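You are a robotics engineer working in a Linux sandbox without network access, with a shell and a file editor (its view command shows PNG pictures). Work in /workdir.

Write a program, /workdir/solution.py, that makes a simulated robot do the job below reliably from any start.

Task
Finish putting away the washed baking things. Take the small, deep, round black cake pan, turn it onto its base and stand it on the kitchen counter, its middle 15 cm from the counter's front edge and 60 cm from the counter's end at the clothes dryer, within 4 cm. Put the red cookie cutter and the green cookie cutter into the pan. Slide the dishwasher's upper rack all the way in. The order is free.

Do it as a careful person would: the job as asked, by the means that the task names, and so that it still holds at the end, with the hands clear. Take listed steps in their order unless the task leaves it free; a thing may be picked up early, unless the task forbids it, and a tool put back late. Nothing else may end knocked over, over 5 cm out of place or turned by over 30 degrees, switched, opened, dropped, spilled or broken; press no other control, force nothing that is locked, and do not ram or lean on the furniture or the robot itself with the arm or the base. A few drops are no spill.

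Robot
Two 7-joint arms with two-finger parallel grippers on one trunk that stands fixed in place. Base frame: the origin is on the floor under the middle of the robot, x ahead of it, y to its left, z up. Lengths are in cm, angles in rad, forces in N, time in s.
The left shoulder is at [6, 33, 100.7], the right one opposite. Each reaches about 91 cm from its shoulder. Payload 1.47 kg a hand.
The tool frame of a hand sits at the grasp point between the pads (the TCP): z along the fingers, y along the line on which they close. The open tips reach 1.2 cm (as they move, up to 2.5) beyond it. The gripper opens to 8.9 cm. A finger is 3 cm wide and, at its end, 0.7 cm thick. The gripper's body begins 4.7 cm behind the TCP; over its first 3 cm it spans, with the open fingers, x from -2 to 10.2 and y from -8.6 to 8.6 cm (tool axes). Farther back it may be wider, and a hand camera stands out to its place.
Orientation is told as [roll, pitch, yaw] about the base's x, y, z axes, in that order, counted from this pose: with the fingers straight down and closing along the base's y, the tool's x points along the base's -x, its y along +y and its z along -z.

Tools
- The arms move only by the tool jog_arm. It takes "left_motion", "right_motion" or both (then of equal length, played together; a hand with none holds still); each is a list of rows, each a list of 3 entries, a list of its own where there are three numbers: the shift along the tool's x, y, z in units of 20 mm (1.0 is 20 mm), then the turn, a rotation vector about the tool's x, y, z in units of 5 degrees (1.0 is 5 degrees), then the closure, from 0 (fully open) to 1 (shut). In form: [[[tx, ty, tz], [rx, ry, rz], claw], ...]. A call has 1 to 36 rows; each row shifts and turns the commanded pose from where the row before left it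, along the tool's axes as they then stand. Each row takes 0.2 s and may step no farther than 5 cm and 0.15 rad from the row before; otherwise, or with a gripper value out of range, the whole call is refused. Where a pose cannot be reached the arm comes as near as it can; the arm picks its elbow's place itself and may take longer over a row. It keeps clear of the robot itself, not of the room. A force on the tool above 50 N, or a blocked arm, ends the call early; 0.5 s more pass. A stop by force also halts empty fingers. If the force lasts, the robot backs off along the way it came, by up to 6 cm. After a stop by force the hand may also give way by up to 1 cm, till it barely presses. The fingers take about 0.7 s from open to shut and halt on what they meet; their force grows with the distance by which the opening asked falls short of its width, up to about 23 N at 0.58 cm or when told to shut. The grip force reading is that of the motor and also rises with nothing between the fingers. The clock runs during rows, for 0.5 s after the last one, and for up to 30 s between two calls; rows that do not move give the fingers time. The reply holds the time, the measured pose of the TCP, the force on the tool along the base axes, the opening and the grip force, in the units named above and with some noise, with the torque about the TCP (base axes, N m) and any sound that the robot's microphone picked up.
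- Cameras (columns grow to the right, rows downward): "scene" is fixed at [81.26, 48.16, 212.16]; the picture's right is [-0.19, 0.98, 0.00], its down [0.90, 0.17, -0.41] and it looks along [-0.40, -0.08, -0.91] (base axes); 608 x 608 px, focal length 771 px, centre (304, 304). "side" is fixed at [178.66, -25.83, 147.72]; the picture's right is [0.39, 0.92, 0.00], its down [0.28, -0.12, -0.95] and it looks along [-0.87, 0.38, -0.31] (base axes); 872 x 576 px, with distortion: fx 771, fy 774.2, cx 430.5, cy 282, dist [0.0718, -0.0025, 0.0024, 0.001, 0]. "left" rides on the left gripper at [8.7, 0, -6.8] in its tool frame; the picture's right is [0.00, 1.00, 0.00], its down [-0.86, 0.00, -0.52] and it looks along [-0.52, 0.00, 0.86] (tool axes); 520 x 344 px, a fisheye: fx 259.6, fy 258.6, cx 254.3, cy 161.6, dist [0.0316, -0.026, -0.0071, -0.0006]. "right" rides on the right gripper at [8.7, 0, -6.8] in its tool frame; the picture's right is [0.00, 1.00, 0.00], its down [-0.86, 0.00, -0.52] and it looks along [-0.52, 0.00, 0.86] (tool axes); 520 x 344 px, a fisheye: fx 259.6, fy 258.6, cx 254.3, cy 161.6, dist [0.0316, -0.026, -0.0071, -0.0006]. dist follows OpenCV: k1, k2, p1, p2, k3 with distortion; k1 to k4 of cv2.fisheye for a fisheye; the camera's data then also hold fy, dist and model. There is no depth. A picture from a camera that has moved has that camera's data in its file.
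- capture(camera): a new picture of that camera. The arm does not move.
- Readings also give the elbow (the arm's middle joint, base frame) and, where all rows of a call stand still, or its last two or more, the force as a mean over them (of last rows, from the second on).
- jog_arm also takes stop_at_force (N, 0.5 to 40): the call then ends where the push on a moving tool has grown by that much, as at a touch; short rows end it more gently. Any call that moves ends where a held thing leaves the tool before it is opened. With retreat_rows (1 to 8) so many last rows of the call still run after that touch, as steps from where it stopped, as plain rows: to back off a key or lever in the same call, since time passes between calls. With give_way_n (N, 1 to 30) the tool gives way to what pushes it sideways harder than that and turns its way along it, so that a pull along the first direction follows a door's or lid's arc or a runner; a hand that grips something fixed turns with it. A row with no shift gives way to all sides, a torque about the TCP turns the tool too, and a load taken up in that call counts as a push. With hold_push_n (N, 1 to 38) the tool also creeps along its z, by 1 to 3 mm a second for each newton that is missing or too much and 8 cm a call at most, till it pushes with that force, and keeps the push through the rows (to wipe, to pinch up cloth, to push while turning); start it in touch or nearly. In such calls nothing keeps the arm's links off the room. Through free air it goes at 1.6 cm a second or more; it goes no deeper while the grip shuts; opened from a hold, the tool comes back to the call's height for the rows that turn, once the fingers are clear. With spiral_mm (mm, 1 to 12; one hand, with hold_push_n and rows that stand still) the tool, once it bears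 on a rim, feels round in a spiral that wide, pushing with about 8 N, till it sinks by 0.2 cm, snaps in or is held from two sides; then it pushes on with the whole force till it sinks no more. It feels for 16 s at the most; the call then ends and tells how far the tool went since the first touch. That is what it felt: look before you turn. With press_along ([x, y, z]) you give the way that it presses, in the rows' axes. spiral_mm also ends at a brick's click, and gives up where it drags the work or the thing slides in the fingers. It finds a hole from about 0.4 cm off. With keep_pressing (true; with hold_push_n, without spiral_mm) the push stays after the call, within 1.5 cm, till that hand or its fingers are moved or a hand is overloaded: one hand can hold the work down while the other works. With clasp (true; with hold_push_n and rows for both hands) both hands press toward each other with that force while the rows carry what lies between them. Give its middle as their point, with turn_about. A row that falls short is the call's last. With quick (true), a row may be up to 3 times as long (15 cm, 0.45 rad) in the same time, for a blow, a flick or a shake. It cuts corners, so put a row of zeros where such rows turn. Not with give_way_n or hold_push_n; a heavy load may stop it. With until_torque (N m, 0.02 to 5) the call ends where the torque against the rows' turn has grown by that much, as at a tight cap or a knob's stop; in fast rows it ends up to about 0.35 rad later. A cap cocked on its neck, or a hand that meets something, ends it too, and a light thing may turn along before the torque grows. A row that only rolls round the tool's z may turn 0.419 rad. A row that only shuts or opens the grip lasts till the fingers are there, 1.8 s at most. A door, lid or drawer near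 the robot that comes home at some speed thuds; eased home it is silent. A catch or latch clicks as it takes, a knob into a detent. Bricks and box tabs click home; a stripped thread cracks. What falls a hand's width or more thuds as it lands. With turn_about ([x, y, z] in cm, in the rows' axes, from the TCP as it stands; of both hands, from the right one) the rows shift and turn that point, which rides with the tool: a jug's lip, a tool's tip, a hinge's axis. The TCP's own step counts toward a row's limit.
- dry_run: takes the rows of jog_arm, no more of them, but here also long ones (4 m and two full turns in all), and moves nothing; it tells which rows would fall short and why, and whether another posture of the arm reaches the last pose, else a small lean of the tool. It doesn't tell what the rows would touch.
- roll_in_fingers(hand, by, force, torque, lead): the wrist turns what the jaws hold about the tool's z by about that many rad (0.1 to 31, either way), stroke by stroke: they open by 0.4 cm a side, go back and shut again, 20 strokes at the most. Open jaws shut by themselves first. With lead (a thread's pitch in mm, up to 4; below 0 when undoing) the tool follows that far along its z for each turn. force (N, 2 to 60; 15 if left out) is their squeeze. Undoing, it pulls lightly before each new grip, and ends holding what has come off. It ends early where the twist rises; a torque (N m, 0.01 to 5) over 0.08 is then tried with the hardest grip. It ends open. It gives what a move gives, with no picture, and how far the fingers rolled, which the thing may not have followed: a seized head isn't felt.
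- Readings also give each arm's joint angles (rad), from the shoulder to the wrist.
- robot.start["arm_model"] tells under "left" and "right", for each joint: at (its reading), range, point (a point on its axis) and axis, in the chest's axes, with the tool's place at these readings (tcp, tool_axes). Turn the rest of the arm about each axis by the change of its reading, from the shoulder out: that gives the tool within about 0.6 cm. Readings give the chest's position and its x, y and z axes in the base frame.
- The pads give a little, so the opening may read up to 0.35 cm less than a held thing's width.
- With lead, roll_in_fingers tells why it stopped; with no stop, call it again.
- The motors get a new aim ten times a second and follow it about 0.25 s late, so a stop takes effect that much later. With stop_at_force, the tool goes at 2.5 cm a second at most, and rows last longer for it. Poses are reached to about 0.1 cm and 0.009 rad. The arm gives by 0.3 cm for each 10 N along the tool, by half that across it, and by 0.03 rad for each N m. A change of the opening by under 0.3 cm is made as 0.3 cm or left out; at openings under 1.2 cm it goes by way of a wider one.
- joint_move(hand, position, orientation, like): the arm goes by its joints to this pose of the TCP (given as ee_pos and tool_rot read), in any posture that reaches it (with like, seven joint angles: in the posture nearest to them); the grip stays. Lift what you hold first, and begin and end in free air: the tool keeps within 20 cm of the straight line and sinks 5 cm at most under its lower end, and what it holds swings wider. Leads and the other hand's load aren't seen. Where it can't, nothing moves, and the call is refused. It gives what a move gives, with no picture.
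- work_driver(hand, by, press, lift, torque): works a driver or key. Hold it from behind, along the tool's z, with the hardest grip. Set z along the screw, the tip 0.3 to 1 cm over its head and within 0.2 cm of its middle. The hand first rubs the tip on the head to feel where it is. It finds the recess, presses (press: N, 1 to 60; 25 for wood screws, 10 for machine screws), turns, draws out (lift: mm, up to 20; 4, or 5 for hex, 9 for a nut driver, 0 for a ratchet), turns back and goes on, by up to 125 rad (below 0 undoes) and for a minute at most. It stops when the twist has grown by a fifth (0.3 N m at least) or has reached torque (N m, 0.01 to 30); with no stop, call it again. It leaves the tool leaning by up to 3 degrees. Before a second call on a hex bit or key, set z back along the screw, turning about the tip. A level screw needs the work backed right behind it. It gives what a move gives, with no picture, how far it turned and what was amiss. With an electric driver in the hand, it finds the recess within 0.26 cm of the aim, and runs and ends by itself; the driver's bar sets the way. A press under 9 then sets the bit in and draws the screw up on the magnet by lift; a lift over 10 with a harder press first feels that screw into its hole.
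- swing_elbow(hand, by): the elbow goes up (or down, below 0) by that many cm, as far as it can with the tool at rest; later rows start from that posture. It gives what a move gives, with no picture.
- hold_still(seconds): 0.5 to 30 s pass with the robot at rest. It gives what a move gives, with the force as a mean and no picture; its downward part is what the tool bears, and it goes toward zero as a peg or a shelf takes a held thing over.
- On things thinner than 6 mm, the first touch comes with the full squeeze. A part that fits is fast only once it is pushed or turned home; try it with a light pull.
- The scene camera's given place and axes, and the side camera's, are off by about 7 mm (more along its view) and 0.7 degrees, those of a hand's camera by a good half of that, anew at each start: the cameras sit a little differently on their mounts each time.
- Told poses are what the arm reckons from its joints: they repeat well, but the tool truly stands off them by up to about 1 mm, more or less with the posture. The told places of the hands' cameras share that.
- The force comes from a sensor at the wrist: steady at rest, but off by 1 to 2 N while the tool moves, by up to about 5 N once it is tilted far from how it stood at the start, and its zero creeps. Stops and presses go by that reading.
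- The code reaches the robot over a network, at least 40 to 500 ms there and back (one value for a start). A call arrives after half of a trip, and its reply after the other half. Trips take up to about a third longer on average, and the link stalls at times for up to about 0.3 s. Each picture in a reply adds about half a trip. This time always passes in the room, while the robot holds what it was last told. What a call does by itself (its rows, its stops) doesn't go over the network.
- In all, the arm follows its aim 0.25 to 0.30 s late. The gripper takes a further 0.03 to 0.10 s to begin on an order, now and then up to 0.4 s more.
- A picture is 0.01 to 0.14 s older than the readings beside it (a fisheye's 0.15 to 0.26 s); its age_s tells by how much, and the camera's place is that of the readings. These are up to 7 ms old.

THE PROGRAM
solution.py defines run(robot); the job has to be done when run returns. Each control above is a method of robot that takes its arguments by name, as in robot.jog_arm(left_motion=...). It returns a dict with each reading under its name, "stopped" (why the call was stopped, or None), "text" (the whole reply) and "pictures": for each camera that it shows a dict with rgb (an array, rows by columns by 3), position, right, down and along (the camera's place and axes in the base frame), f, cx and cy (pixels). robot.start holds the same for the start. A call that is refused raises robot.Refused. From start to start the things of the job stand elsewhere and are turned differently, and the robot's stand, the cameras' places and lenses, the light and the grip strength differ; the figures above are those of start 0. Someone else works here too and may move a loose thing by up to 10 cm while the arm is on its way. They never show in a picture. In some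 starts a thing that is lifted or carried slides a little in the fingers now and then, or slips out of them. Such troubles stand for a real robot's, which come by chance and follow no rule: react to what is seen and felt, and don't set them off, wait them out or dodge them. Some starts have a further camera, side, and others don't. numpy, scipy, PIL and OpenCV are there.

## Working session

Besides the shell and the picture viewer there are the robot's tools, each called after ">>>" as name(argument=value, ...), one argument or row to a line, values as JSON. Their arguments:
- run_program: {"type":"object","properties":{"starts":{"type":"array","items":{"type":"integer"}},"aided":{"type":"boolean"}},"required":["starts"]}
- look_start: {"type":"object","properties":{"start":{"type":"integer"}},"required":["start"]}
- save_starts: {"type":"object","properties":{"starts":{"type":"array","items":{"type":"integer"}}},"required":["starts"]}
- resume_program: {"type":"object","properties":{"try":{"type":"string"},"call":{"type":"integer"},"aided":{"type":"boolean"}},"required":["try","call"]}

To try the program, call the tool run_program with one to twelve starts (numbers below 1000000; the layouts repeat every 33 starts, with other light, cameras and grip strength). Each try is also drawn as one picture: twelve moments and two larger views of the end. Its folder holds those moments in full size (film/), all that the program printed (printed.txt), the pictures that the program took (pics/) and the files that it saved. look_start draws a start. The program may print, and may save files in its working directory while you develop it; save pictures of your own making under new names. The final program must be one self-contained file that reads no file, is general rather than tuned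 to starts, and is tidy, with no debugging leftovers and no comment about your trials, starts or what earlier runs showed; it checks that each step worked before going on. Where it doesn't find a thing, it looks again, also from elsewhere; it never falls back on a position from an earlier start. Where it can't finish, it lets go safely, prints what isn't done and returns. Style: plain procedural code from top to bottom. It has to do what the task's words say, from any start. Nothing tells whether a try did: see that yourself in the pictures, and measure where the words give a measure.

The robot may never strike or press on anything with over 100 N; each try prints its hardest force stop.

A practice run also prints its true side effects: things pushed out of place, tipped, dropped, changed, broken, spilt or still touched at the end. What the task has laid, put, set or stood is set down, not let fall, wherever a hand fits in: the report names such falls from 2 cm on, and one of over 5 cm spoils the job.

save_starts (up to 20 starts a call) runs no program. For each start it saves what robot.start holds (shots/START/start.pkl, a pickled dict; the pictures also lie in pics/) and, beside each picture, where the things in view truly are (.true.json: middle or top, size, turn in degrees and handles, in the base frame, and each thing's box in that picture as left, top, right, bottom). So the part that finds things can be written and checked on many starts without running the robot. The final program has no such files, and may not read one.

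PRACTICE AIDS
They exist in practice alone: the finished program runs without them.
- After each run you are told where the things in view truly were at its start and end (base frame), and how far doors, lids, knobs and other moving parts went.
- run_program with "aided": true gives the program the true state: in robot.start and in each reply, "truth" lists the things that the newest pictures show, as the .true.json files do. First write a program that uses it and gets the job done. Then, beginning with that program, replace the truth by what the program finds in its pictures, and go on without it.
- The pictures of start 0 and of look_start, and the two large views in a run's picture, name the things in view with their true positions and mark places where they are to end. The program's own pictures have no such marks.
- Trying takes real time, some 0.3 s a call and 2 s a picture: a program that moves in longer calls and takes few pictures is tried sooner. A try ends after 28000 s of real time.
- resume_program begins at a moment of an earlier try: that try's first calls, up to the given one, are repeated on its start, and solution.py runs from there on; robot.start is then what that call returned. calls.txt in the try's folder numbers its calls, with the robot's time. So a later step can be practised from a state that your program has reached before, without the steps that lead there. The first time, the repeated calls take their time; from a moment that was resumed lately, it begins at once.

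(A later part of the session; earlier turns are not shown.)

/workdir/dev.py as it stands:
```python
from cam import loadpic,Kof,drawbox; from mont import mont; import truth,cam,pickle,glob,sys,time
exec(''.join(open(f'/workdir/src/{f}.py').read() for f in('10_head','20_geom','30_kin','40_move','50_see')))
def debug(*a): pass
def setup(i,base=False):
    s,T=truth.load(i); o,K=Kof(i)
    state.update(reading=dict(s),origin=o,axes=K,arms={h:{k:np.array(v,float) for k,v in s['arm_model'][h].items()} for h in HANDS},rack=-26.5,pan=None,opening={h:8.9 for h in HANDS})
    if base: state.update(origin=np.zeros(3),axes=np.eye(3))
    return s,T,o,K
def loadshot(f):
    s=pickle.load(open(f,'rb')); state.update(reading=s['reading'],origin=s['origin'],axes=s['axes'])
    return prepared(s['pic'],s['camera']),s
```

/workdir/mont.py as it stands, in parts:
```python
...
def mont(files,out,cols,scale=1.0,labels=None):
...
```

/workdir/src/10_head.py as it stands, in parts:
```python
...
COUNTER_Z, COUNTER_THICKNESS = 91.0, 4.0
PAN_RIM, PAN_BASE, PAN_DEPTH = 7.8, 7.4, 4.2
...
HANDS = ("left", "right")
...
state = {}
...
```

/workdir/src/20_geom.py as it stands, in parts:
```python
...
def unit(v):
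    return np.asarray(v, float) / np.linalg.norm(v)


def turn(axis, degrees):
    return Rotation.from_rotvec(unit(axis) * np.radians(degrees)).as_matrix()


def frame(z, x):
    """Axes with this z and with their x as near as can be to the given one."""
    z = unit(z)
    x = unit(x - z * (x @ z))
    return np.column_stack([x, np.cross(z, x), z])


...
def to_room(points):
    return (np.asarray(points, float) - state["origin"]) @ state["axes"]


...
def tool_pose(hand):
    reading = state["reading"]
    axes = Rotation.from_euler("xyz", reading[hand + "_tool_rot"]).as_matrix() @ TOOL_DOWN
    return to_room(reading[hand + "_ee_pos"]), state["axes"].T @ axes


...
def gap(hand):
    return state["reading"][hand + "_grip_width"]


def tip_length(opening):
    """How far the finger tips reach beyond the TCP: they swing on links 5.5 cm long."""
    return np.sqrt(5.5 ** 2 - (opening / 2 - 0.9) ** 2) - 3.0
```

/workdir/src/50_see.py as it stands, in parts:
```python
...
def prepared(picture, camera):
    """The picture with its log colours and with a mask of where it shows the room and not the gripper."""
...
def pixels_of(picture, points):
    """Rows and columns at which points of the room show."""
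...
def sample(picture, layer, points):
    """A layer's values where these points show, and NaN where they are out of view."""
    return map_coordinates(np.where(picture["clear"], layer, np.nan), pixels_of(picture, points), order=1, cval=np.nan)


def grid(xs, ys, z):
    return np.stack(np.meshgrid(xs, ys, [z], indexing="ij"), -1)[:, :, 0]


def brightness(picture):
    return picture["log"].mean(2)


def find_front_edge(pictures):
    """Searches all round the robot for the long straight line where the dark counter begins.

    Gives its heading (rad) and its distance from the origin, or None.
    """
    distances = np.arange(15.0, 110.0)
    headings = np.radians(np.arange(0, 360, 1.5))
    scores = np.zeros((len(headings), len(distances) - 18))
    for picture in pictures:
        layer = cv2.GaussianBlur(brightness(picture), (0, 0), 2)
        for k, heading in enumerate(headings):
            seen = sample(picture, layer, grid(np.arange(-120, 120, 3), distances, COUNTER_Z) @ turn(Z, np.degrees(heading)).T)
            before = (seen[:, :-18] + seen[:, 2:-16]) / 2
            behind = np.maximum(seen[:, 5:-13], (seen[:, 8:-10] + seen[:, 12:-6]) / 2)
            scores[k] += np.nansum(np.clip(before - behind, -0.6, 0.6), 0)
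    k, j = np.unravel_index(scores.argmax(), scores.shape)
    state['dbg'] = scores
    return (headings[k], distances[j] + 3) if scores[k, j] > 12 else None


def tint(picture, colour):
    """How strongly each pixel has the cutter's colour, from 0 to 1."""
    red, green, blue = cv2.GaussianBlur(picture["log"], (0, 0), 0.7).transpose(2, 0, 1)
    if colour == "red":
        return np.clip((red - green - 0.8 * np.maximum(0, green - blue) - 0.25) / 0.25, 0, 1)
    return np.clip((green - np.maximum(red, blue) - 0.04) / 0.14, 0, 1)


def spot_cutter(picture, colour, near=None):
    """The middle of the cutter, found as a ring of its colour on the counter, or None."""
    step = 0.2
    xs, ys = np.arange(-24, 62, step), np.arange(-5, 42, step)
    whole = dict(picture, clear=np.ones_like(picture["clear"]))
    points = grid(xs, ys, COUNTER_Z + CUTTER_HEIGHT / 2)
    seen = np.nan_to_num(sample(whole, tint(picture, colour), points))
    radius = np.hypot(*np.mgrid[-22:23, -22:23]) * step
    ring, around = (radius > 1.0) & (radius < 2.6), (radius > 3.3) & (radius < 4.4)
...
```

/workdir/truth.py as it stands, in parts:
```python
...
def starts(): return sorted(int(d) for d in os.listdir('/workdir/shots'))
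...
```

View /workdir/v/a.png

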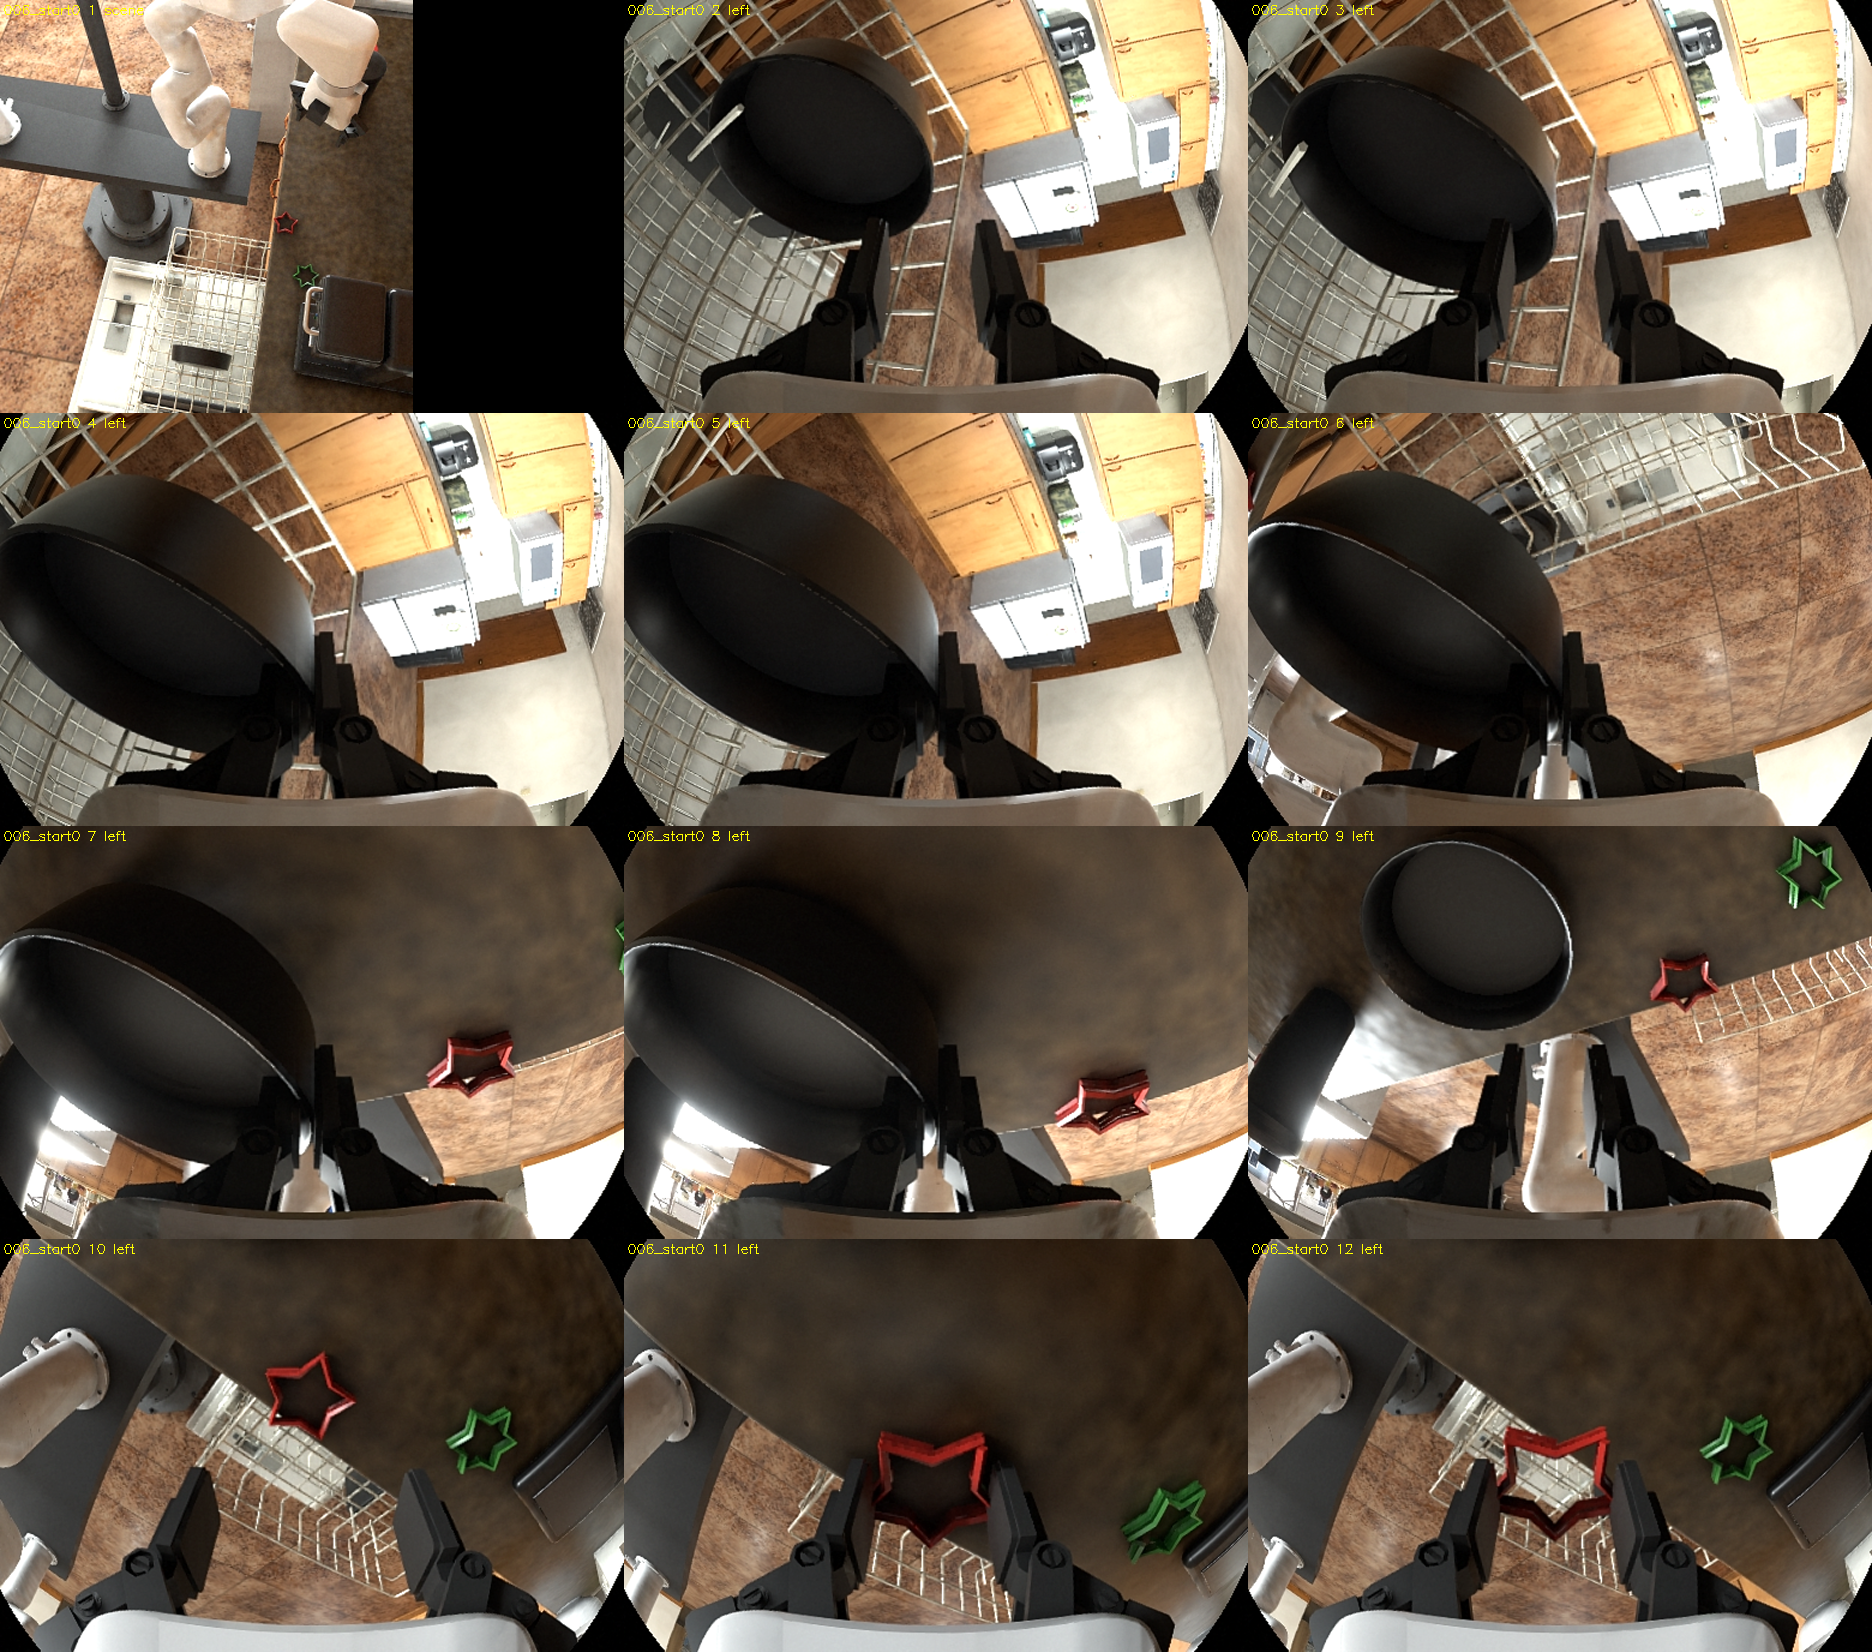

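```bash
cd /workdir && python3 - <<'E'
s=open('src/50_see.py').read()
a=s.index('def brightness'); b=s.index('def tint')
new='''def brightness(picture):
    return cv2.GaussianBlur(picture["log"].mean(2), (0, 0), 0.7)


def edge_scores(picture, headings, distances):
    """For lines at these headings and distances from the origin: how clearly the dark counter begins there."""
    span = np.arange(-150, 150, 0.4)
    top_view = sample(picture, brightness(picture), grid(span, span, COUNTER_Z)).astype(np.float32)
    camera = to_room(picture["position"])
    shrink = (camera[2] - COUNTER_Z) / (camera[2] - COUNTER_Z + COUNTER_THICKNESS)
    scores = []
    for heading in headings:
        axes = turn(Z, heading)
        foot = (camera @ axes)[1]
        # From in front, the dark begins at the top's lower edge.
        lines = np.minimum(distances, foot + (distances - foot) * shrink)
        strips = []
        for across in (-1.0, -0.5, 0.5, 1.5, 3.5, 5.5):
            cells = ((grid(np.arange(-110, 110, 2.5), lines + across, 0) @ axes.T - span[0]) / 0.4).astype(np.float32)
            strips.append(cv2.remap(top_view, cells[..., 1], cells[..., 0], cv2.INTER_LINEAR))
        scores.append(np.nansum(np.clip(np.max(strips[:2], 0) - np.max(strips[2:], 0), -0.3, 0.4), 0))
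    return np.array(scores)


def find_front_edge(pictures, headings, distances):
    """The heading (degrees) and the distance of the counter's front edge, or None."""
    scores = sum(cv2.dilate(edge_scores(picture, headings, distances), np.ones((3, 5))) for picture in pictures)
    scores = cv2.GaussianBlur(scores, (0, 0), 1.5)
    k, j = np.unravel_index(scores.argmax(), scores.shape)
    state['dbg'] = scores
    return (headings[k], distances[j]) if scores[k, j] > 4 * len(pictures) else None


def circle(count):
    angles = np.linspace(0, 2 * np.pi, count, endpoint=False)
    return np.column_stack([np.cos(angles), np.sin(angles)])


def pan_outlines(picture, centres, axes):
    """For each pan pose, pixels all round its outline and the outward directions there."""
    first = np.cross(axes, [0.1, 1.0, 0.2])
    first /= np.linalg.norm(first, axis=1, keepdims=True)
    ways = circle(48)
    radials = ways @ np.stack([first, np.cross(axes, first)], 1)
    half = axes[:, None] * PAN_DEPTH / 2
    rings = centres[:, None] + np.concatenate([PAN_RIM * radials + half, PAN_BASE * radials - half], 1)
    pixels = np.moveaxis(pixels_of(picture, rings), 0, -1).astype(np.float32)
    middle = pixels.mean(1, keepdims=True)
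    reach = ((pixels - middle) @ ways.T.astype(np.float32)).max(1)
    limits = reach[:, None] / np.maximum(ways @ ways.T, 1e-3).astype(np.float32)
    return middle + limits.min(2)[..., None] * ways, ways[limits.argmin(2)]


def outline_scores(picture, layer, centres, axes, width):
    """How much lower the layer is just inside each pan's outline than just outside it."""
    edge, outward = pan_outlines(picture, centres, axes)
    layer = np.where(picture["clear"], cv2.GaussianBlur(layer, (0, 0), 0.5 * width), np.nan)
    core = (edge + edge.mean(1, keepdims=True)) / 2
    outer, inner, core = (map_coordinates(layer, np.moveaxis(pixels, -1, 0), order=1, cval=np.nan)
                          for pixels in (edge + width * outward, edge - width * outward, core))
    return np.nansum(np.tanh((outer - np.fmax(inner, core - 0.2)) / 0.5), 1) / edge.shape[1]


def fit_pan(pictures, centres, axes, spread, sway):
    """The pan's pose near these guesses that fits its outline best, and the score of that fit.

    The search spreads by so many cm along the room's axes, and sways the pan's axis by so many rad.
    """
    random = np.random.default_rng(0)
    for share in 0.7 ** np.arange(9):
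        scores = 0
        for picture in pictures:
            scale = picture["f"] / np.linalg.norm(centres.mean(0) - to_room(picture["position"]))
            width = max(1.5, 0.6 * share * max(spread) * scale)
            scores = scores + outline_scores(picture, picture["log"][..., 0], centres, axes, width) / len(pictures)
        best = np.argsort(-scores)[:25]
        found = centres[best[:8]].mean(0), unit(axes[best[:8]].mean(0)), scores[best[0]]
        parents = np.repeat(best, 30)
        steps = share * random.normal(size=(2, len(parents), 3)) * random.uniform(0, 1, (len(parents), 1))
        centres, axes = centres[parents] + steps[0] * spread, axes[parents] + steps[1] * sway
        axes /= np.linalg.norm(axes, axis=1, keepdims=True)
    return found


'''
open('src/50_see.py','w').write(s[:a]+new+s[b:])
E
cat >> dev.py <<'E'
def drawpan(pic,pan,im=None,col=(0,255,0),sc=2,gain=1.5):
    if im is None: im=cv2.resize(cv2.convertScaleAbs(pic['rgb'][:,:,::-1],alpha=gain),None,fx=sc,fy=sc,interpolation=cv2.INTER_CUBIC)
    e,_=pan_outlines(pic,np.array([pan[0]]),np.array([pan[1]]))
    for r,c in e[0]:
        if abs(r)<2000 and abs(c)<2000: cv2.circle(im,(int((c+.5)*sc),int((r+.5)*sc)),1,col,-1)
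    return im
PAN0=(np.array([46.4,-13.05,73.3]),unit([-.996,0,.087]))
E
cat > t_pan.py <<'E'
from dev import *
ims=[]
rng=np.random.default_rng(1)
for n,true,sp,sw in((2,PAN0,(2,2,2),.1),(3,PAN0,(2,2,2),.1),(9,(np.array([0.3,15,93.1]),Z),(2,2,0),0)):
    p,s=loadshot(f'runs/006_start0/shot_{n:03d}.pkl')
    tt=[t for t in s['truth'] if t['name']=='cake pan'][0]; print(to_room(tt['centre']),tt)
    for rep in range(3):
        t=time.time()
        c=true[0]+rng.normal(size=3)*np.array(sp)*.6+rng.normal(size=(1000,3))*sp
        a=true[1]+rng.normal(size=(1000,3))*sw; a/=np.linalg.norm(a,axis=1,keepdims=True)
        f=fit_pan([p],c,a,np.array(sp),sw)
        print(n,(f[0]-true[0]).round(2),f[1].round(3),round(f[2],3),round(time.time()-t,2))
    im=drawpan(p,f[:2]); drawpan(p,true,im,(0,0,255)); ims.append(im)
mont(ims,'v/a.png',2)
E
python3 t_pan.py; cat > t_edge.py <<'E'
from dev import *
for i in truth.starts():
    s,T,o,K=setup(i,True); t=time.time()
    P={c:prepared(s['pictures'][c],c) for c in ('scene','left','right')}
    r=find_front_edge(list(P.values()),np.arange(-180,180,.75),np.arange(20,90,.5)); sc=state['dbg']; best=sc.max()
    k,j=np.unravel_index(sc.argmax(),sc.shape); m=sc.copy(); m[np.arange(k-15,k+16)%len(sc),max(0,j-20):j+21]=0
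    th=np.degrees(np.arctan2(K[1,0],K[0,0])); d=o@K[:,1]
    print(f'{i} dhead {(r[0]-th+180)%360-180:.1f} dd {r[1]-d:.1f} score {best:.0f} second {m.max():.0f} t {time.time()-t:.1f} ',end='|')
E
python3 t_edge.py
```

```text
[ 46.4 -13.   73.3] {'name': 'cake pan', 'centre': [63.4, 41.0, 73.3], 'size': [15.8, 15.4, 4.2], 'yaw': -90.0, 'tilt': 85, 'foot_top_z': [65.4, 81.1]}
2 [ 0.96  0.02 -0.21] [-0.997  0.049  0.067] 0.447 0.21
2 [ 0.9   0.07 -0.14] [-0.998 -0.003  0.058] 0.496 0.17
2 [-0.87 -0.1   0.12] [-0.981 -0.05  -0.185] 0.58 0.18
[ 46.4 -13.   73.3] {'name': 'cake pan', 'centre': [63.4, 41.0, 73.3], 'size': [15.8, 15.4, 4.2], 'yaw': -90.0, 'tilt': 85, 'foot_top_z': [65.4, 81.1]}
3 [ 1.31  0.01 -0.73] [-0.991  0.004  0.132] 0.48 0.16
3 [ 0.81 -0.05 -0.25] [-0.997  0.005  0.082] 0.531 0.16
3 [ 1.3  -0.01 -0.71] [-0.991 -0.01   0.132] 0.488 0.16
[ 0.2 14.8 93.1] {'name': 'cake pan', 'centre': [17.2, 68.8, 93.1], 'size': [15.8, 15.4, 4.2], 'yaw': -89.0, 'tilt': 0, 'foot_top_z': [91.0, 95.2]}
9 [0.91 0.34 0.  ] [0. 0. 1.] 0.273 0.17
9 [0.91 0.34 0.  ] [0. 0. 1.] 0.273 0.16
9 [0.91 0.34 0.  ] [0. 0. 1.] 0.273 0.16
0 dhead 0.0 dd 2.0 score 19 second 9 t 1.5 |1 dhead -0.8 dd 1.0 score 24 second 6 t 1.6 |2 dhead 0.8 dd 0.4 score 24 second 5 t 1.6 |3 dhead 0.0 dd -0.1 score 21 second 5 t 1.7 |4 dhead 0.0 dd -0.0 score 24 second 7 t 1.6 |5 dhead 0.0 dd -0.0 score 25 second 6 t 1.6 |6 dhead 0.0 dd -0.1 score 23 second 6 t 1.6 |7 dhead 0.0 dd 0.5 score 22 second 8 t 1.8 |8 dhead -1.5 dd 0.5 score 18 second 7 t 1.8 |9 dhead 0.0 dd 0.4 score 25 second 6 t 1.7 |10 dhead 0.0 dd -0.1 score 25 second 5 t 1.6 |11 dhead 0.0 dd 0.5 score 22 second 7 t 1.6 |12 dhead -0.8 dd 0.5 score 24 second 5 t 1.6 |13 dhead 0.0 dd -0.0 score 18 second 5 t 1.6 |14 dhead 0.0 dd -0.1 score 20 second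 5 t 1.6 |15 dhead -0.8 dd 0.5 score 18 second 5 t 1.6 |16 dhead -0.8 dd 0.5 score 15 second 9 t 1.6 |17 dhead 0.0 dd 1.0 score 21 second 6 t 1.6 |18 dhead 0.8 dd 0.5 score 18 second 6 t 1.6 |19 dhead 0.0 dd -0.1 score 21 second 5 t 1.6 |20 dhead 0.0 dd 0.5 score 22 second 7 t 1.6 |21 dhead -0.8 dd 1.0 score 22 second 8 t 1.5 |22 dhead 0.8 dd 0.5 score 19 second 7 t 1.6 |23 dhead 0.0 dd -0.6 score 27 second 5 t 1.6 |24 dhead 0.0 dd -0.0 score 25 second 7 t 1.6 |25 dhead -0.8 dd -0.0 score 21 second 5 t 1.6 |26 dhead 0.0 dd 0.5 score 21 second 6 t 1.6 |27 dhead 0.8 dd 0.5 score 18 second 7 t 1.6 |28 dhead 0.8 dd -0.1 score 23 second 7 t 1.6 |29 dhead 0.0 dd 0.5 score 19 second 6 t 1.6 |30 dhead 0.0 dd 0.5 score 22 second 7 t 1.6 |31 dhead 0.0 dd 1.5 score 25 second 7 t 1.6 |32 dhead 0.0 dd -0.0 score 21 second 7 t 1.7 |33 dhead -0.8 dd 0.5 score 22 second 8 t 1.6 |40 dhead 0.0 dd 1.0 score 19 second 8 t 1.6 |66 dhead 0.0 dd 0.5 score 21 second 9 t 1.6 |73 dhead -0.8 dd 1.5 score 24 second 9 t 1.6 |
```

View /workdir/v/a.png

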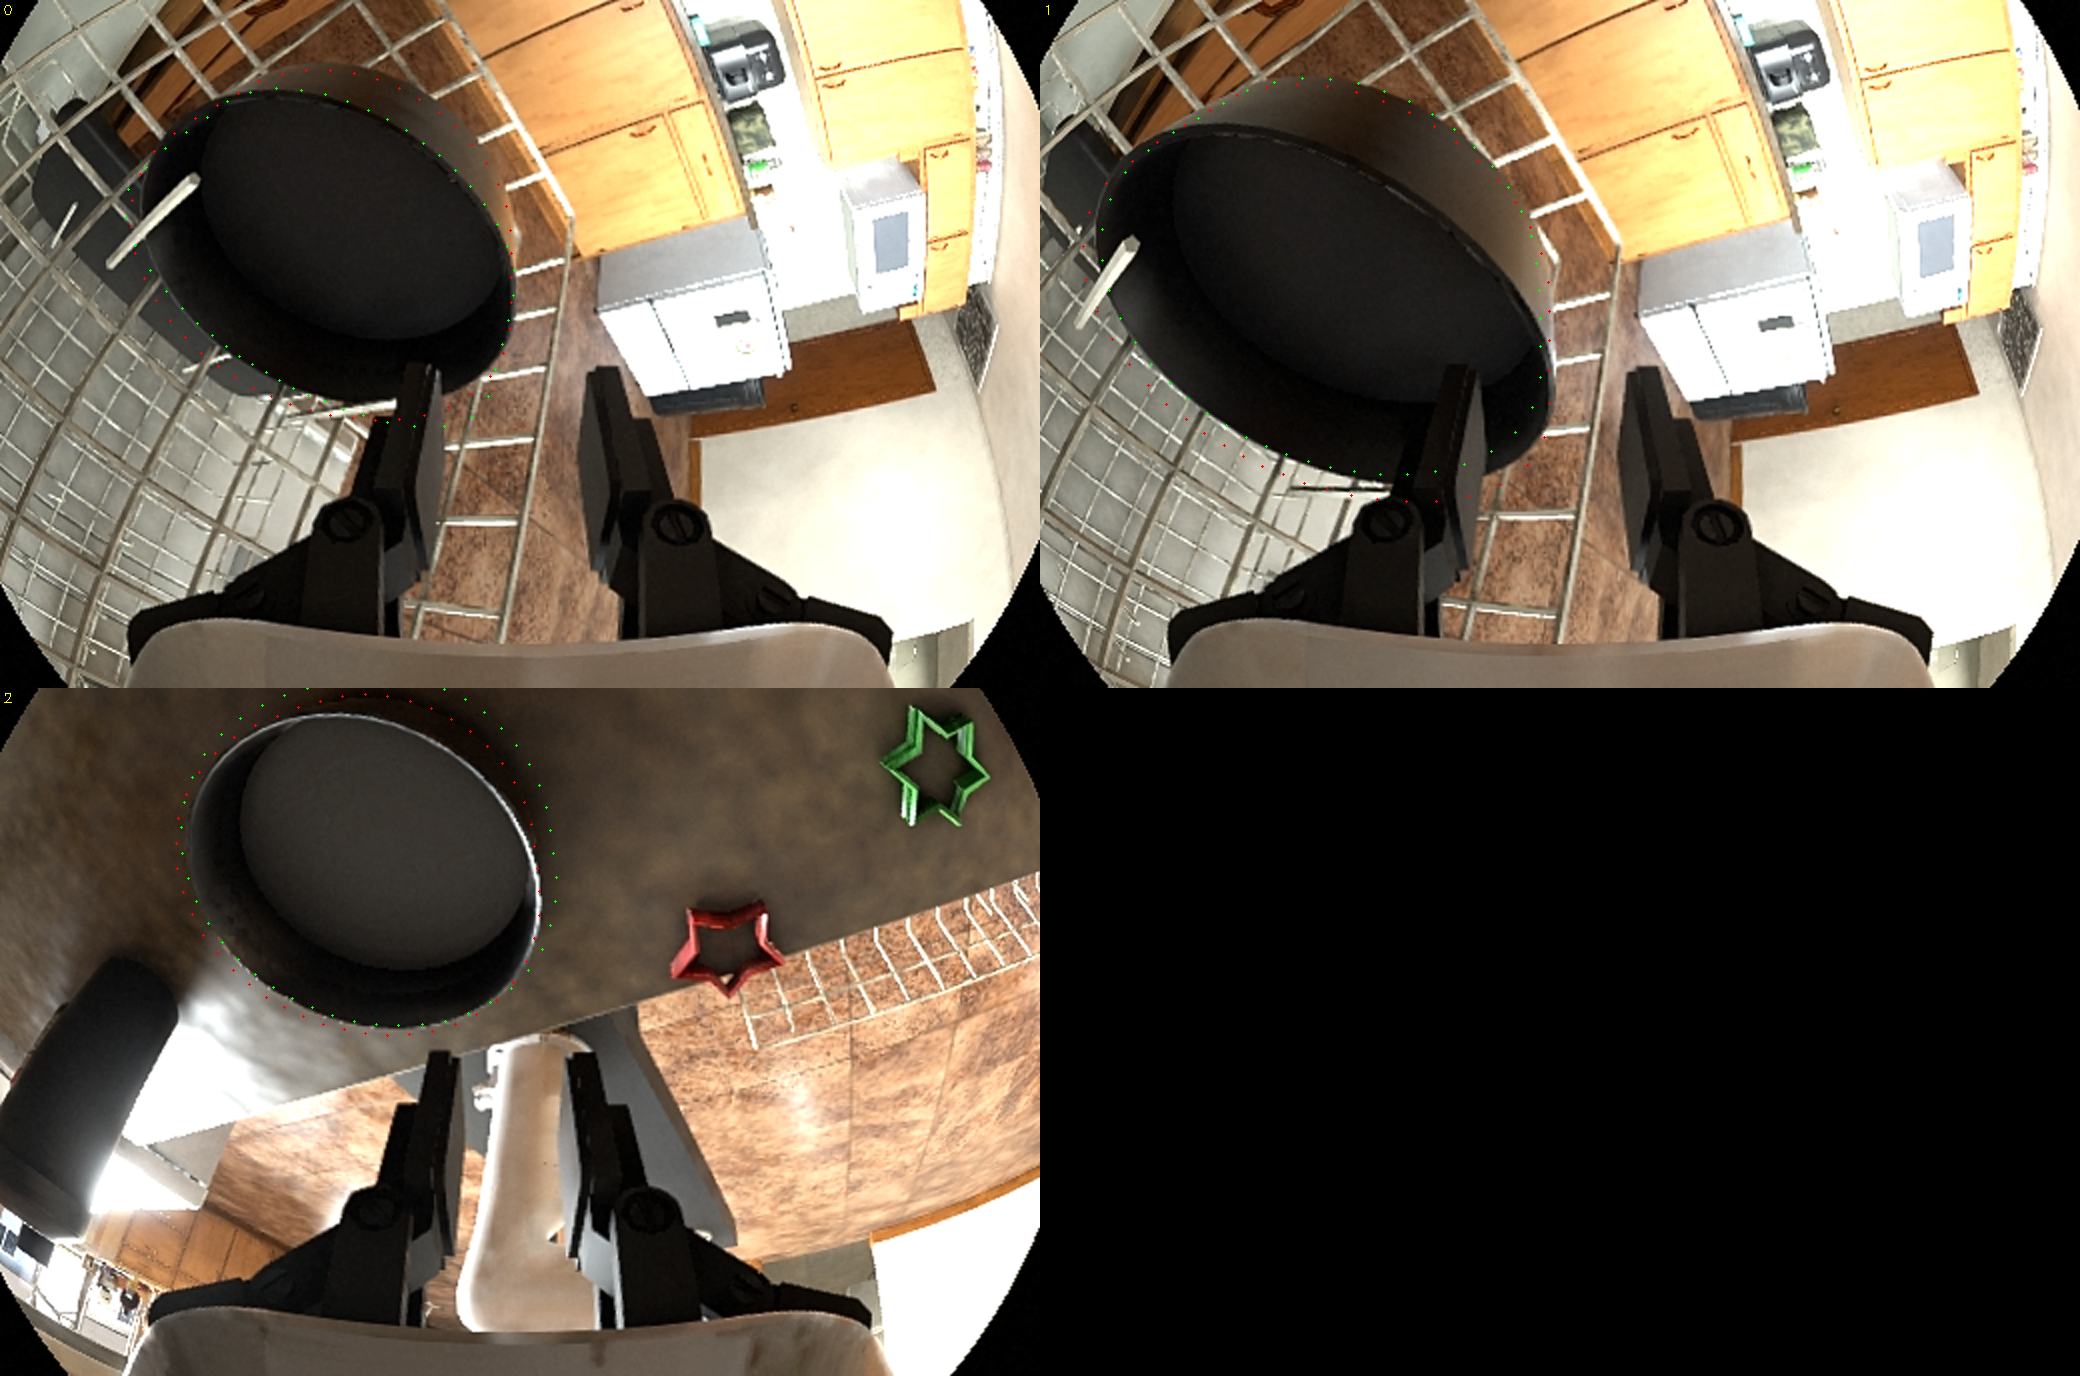

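```bash
cd /workdir && cat > t_rad.py <<'E'
from dev import *
ims=[]
def rect(p,c,ax,h,label):
    F=frame(ax,Y); s=np.arange(-9,9,0.03)
    pts=c+ax*h+grid(s,s,0)@F.T
    whole=dict(p,clear=np.ones_like(p['clear']))
    im=np.stack([np.nan_to_num(sample(whole,p['rgb'][...,k].astype(float),pts)) for k in (2,1,0)],-1)
    im=np.clip((im/255)**.6*330,0,255).astype(np.uint8).copy()
    for r in (7,7.5,8):
        for a in circle(36): cv2.circle(im,(int(300+a[0]*r/.03),int(300+a[1]*r/.03)),1,(0,255,255) if r==7.5 else (0,0,255),-1)
    ims.append(im)
for n,c,ax in((2,np.array([46.4,-13,73.3]),PAN0[1]),(3,np.array([46.4,-13,73.3]),PAN0[1]),(9,np.array([0.2,14.8,93.1]),Z)):
    p,s=loadshot(f'runs/006_start0/shot_{n:03d}.pkl')
    rect(p,c,ax,2.1,n)
for n,c,ax in((2,np.array([46.4,-13,73.3]),PAN0[1]),(3,np.array([46.4,-13,73.3]),PAN0[1]),(9,np.array([0.2,14.8,93.1]),Z)):
    p,s=loadshot(f'runs/006_start0/shot_{n:03d}.pkl')
    rect(p,c,ax,-2.0,n)
mont(ims,'v/a.png',3)
E
python3 t_rad.py
```

```text
(no output)
```

View /workdir/v/a.png

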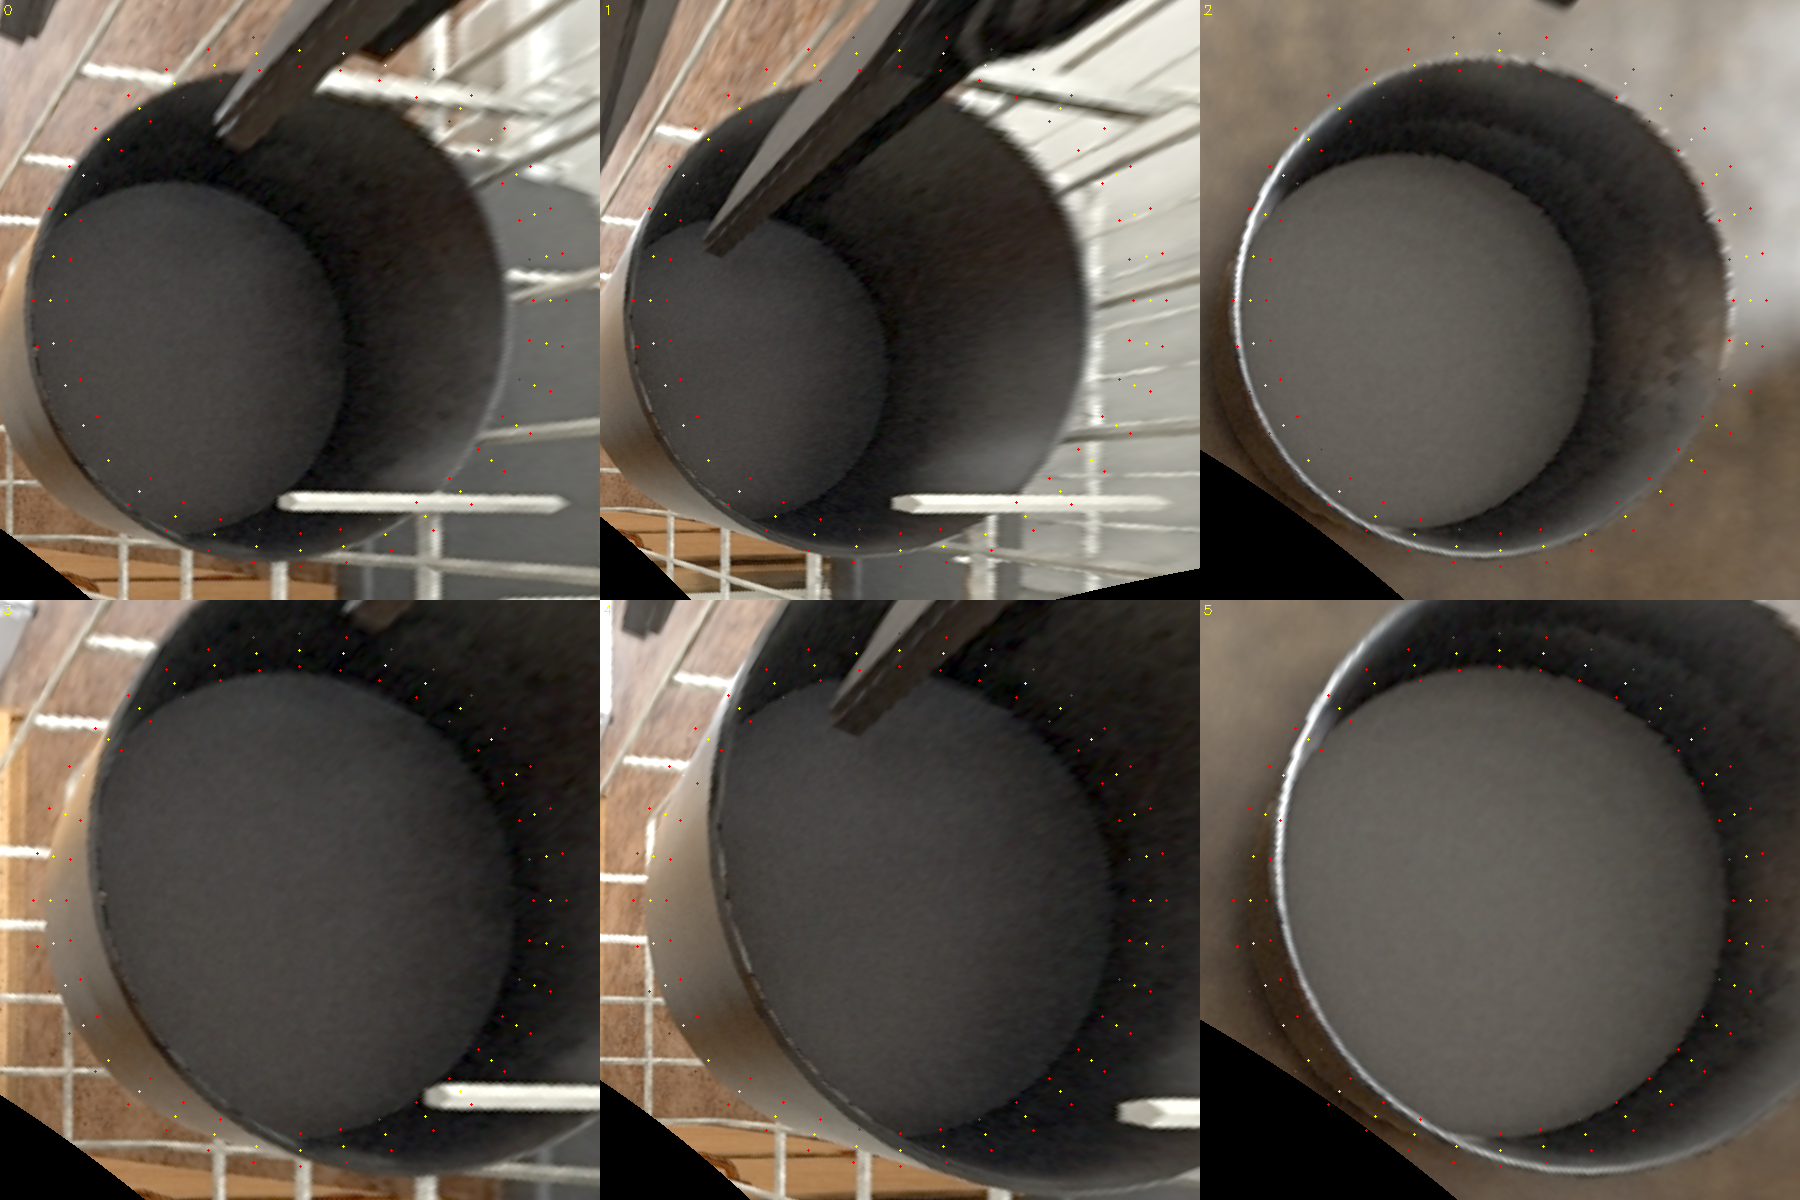

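```bash
cd /workdir && cat > t_fing.py <<'E'
from dev import *
ims=[]
for i,h in ((0,'left'),(7,'left'),(7,'right'),(16,'right'),(3,'right'),(5,'right')):
    s,T,o,K=setup(i); p=prepared(s['pictures'][h],h); pos,R=tool_pose(h)
    print(i,h,((to_room(p['position'])-pos)@R).round(2),p['f'],p['fy'],p['cx'],p['cy'],p['dist'],gap(h))
    sc=3
    im=cv2.resize(np.clip((p['rgb'][150:,60:460,::-1]/255)**.55*280,0,255).astype(np.uint8),None,fx=sc,fy=sc,interpolation=cv2.INTER_CUBIC)
    g=gap(h)/2; t=tip_length(gap(h))
    for sd in (-1,1):
        for q in [(x,sd*(g+y),z) for x in (-1.5,1.5) for y in (0,.7) for z in (t,t-1,t-2,t-3)]:
            r,c=pixels_of(p,pos+R@np.array(q))
            cv2.circle(im,(int((c+.5-60)*sc),int((r+.5-150)*sc)),2,(0,0,255),-1)
    ims.append(im)
mont(ims,'v/a.png',2,0.85)
E
python3 t_fing.py
```

```text
0 left [ 8.68 -0.06 -6.83] 259.6 258.6 254.3 161.6 [ 0.0316 -0.026  -0.0071 -0.0006] 8.87
7 left [ 8.58 -0.04 -6.83] 259.6 258.6 254.3 161.6 [ 0.0316 -0.026  -0.0071 -0.0006] 8.88
7 right [ 8.6   0.02 -6.83] 259.6 258.6 254.3 161.6 [ 0.0316 -0.026  -0.0071 -0.0006] 8.88
16 right [ 8.69 -0.01 -6.82] 259.6 258.6 254.3 161.6 [ 0.0316 -0.026  -0.0071 -0.0006] 8.88
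3 right [ 8.66  0.05 -6.83] 259.6 258.6 254.3 161.6 [ 0.0316 -0.026  -0.0071 -0.0006] 8.89
5 right [ 8.62 -0.04 -6.78] 259.6 258.6 254.3 161.6 [ 0.0316 -0.026  -0.0071 -0.0006] 8.87
```

View /workdir/v/a.png

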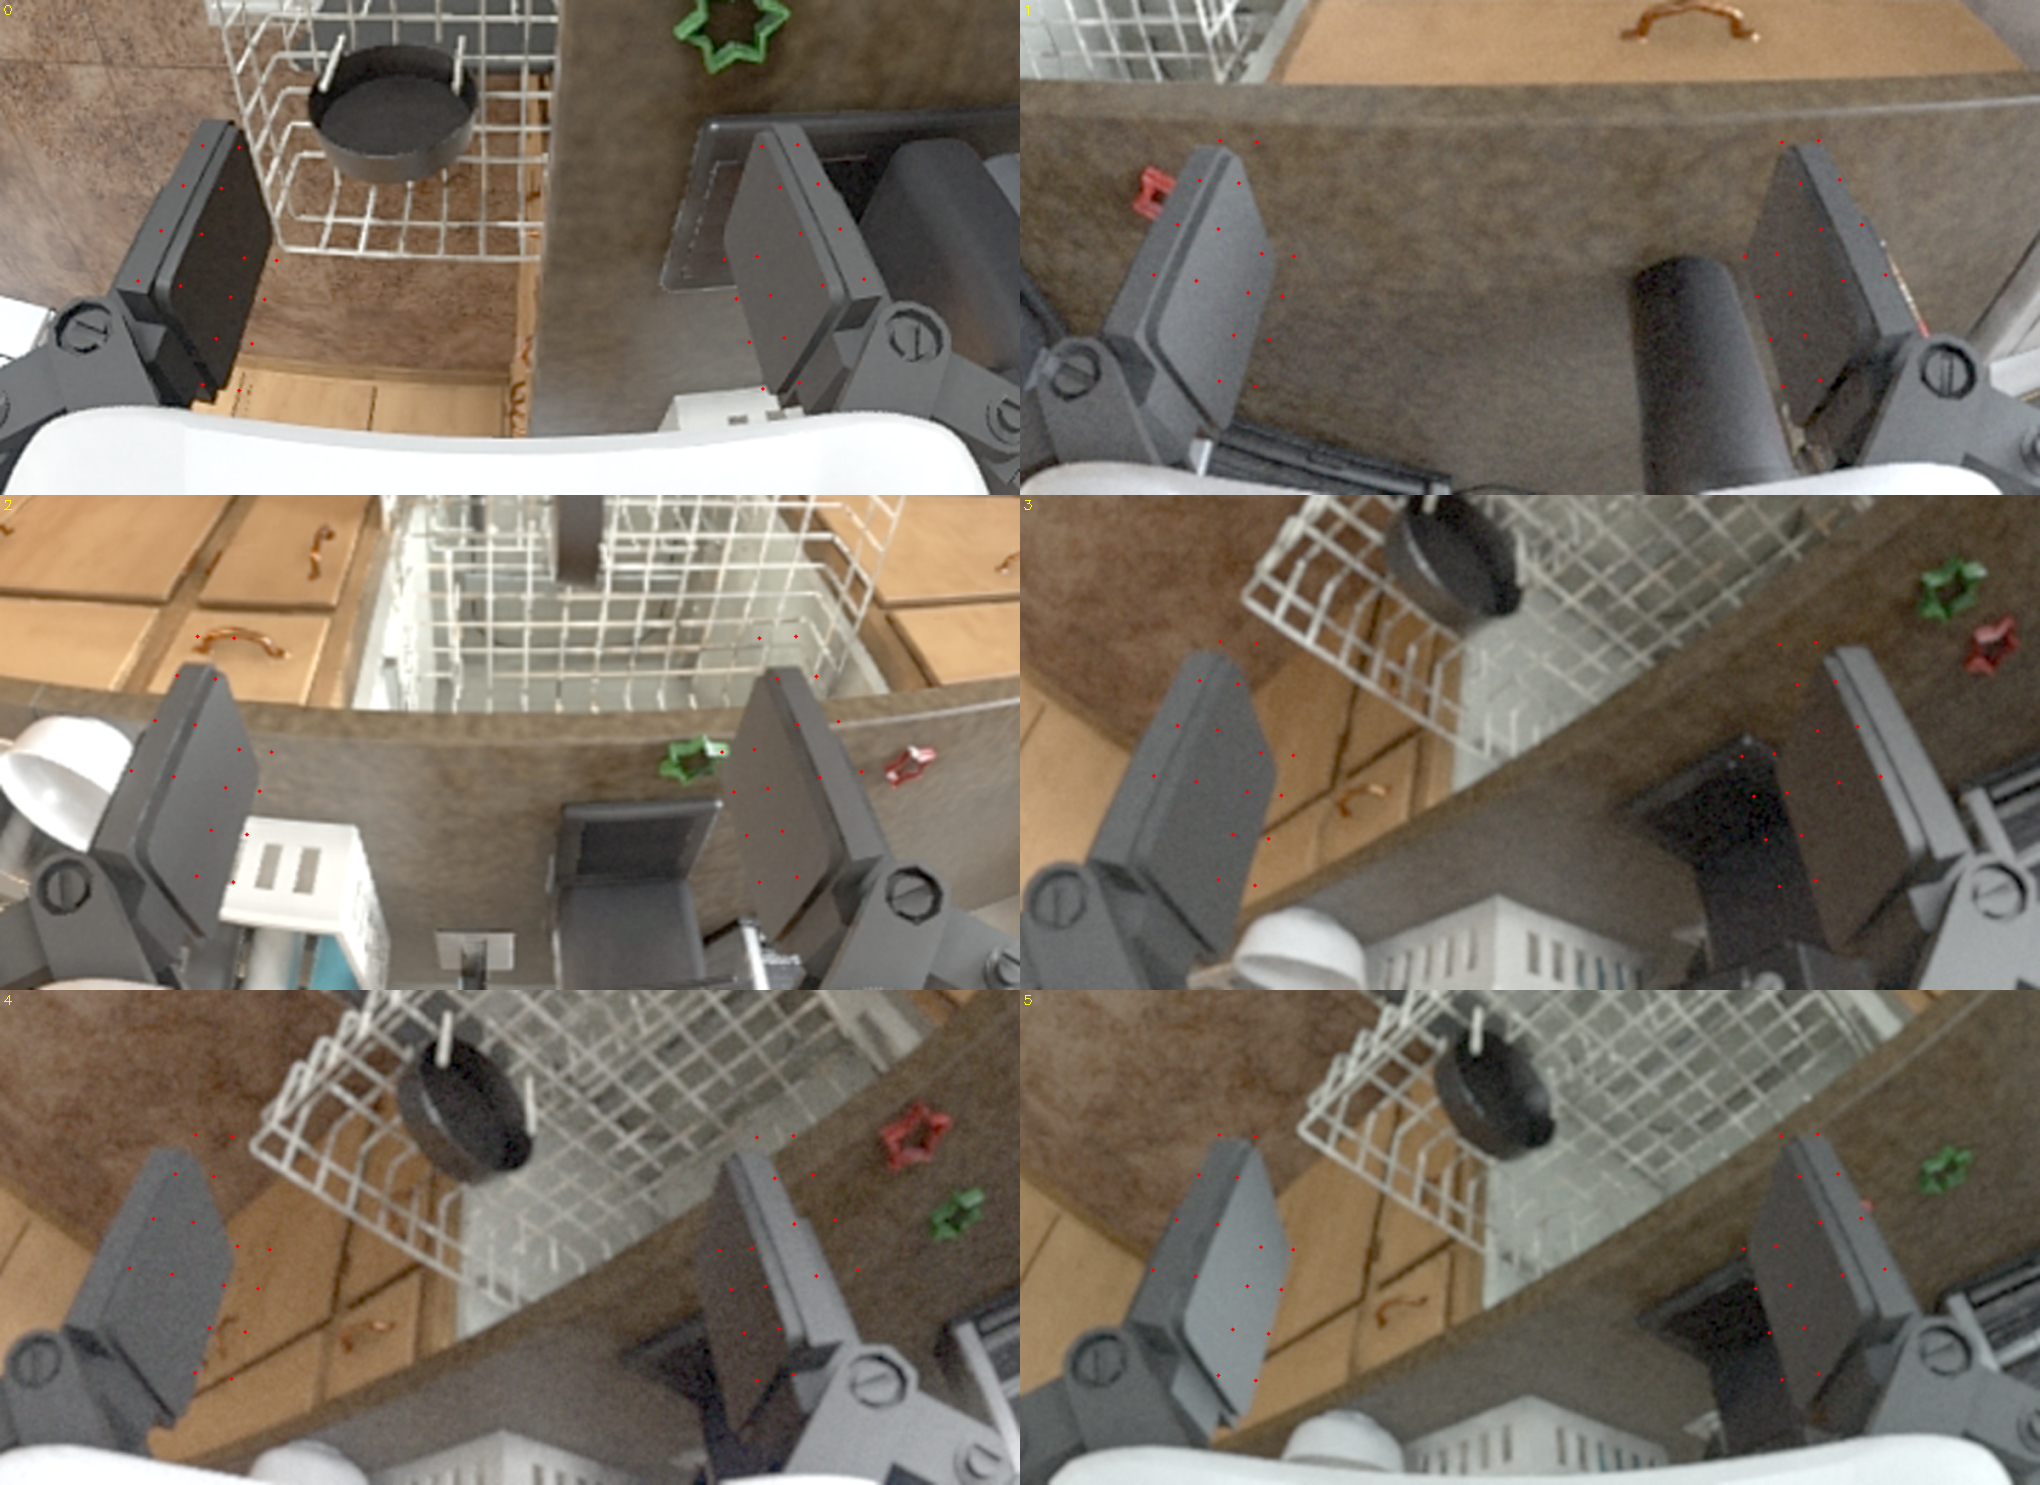

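```bash
cd /workdir && cat > t_fing.py <<'E'
from dev import *
def screws(p,h,S,half=2.0,R=0.36):
    pos,A=tool_pose(h); step=0.03
    span=np.arange(-half,half,step)
    rad=np.hypot(*np.mgrid[-22:23,-22:23])*step
    ring=np.abs(rad-R)<0.06; rest=(rad<R+0.22)&(np.abs(rad-R)>0.1)
    ker=rest/rest.sum()-ring/ring.sum()
    out=[];ims=[];sc=[]
    whole=dict(p,clear=np.ones_like(p['clear']))
    for side in (-1,1):
        pts=S*[1,side,1]+grid(span,span,0)[...,[2,0,1]]
        flat=np.nan_to_num(sample(whole,brightness(p),pos+pts@A.T))
        flat=np.minimum(flat,np.median(flat)+0.3)
        s=cv2.filter2D(flat,-1,ker); b=np.unravel_index(s.argmax(),s.shape)
        out.append(pts[b]); sc.append(s.max())
        im=cv2.cvtColor(np.clip((flat-np.median(flat))*250+150,0,255).astype(np.uint8),cv2.COLOR_GRAY2BGR); cv2.circle(im,(int(b[1]),int(b[0])),1,(0,0,255),-1); ims.append(im)
    return np.array(out),sc,ims
if __name__=='__main__':
  ims=[];lab=[];O=[]
  S=np.array([1.5,5.7,-3.2])
  for i in truth.starts():
    for h in HANDS:
        s,T,o,K=setup(i); p=prepared(s['pictures'][h],h)
        o,sc,im=screws(p,h,S,1.7); ims+=im; lab+=[f'{i}{h[0]} {x:.2f}' for x in sc]; O.append(o)
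  mont(ims,'v/a.png',16,1,lab); O=np.array(O); print(np.median(O,0),O.std(0))
E
python3 t_fing.py
```

```text
[[ 1.5   -5.465 -3.475]
 [ 1.5    5.38  -3.37 ]] [[0.         0.5349582  0.45755096]
 [0.         0.49179285 0.41607553]]
```

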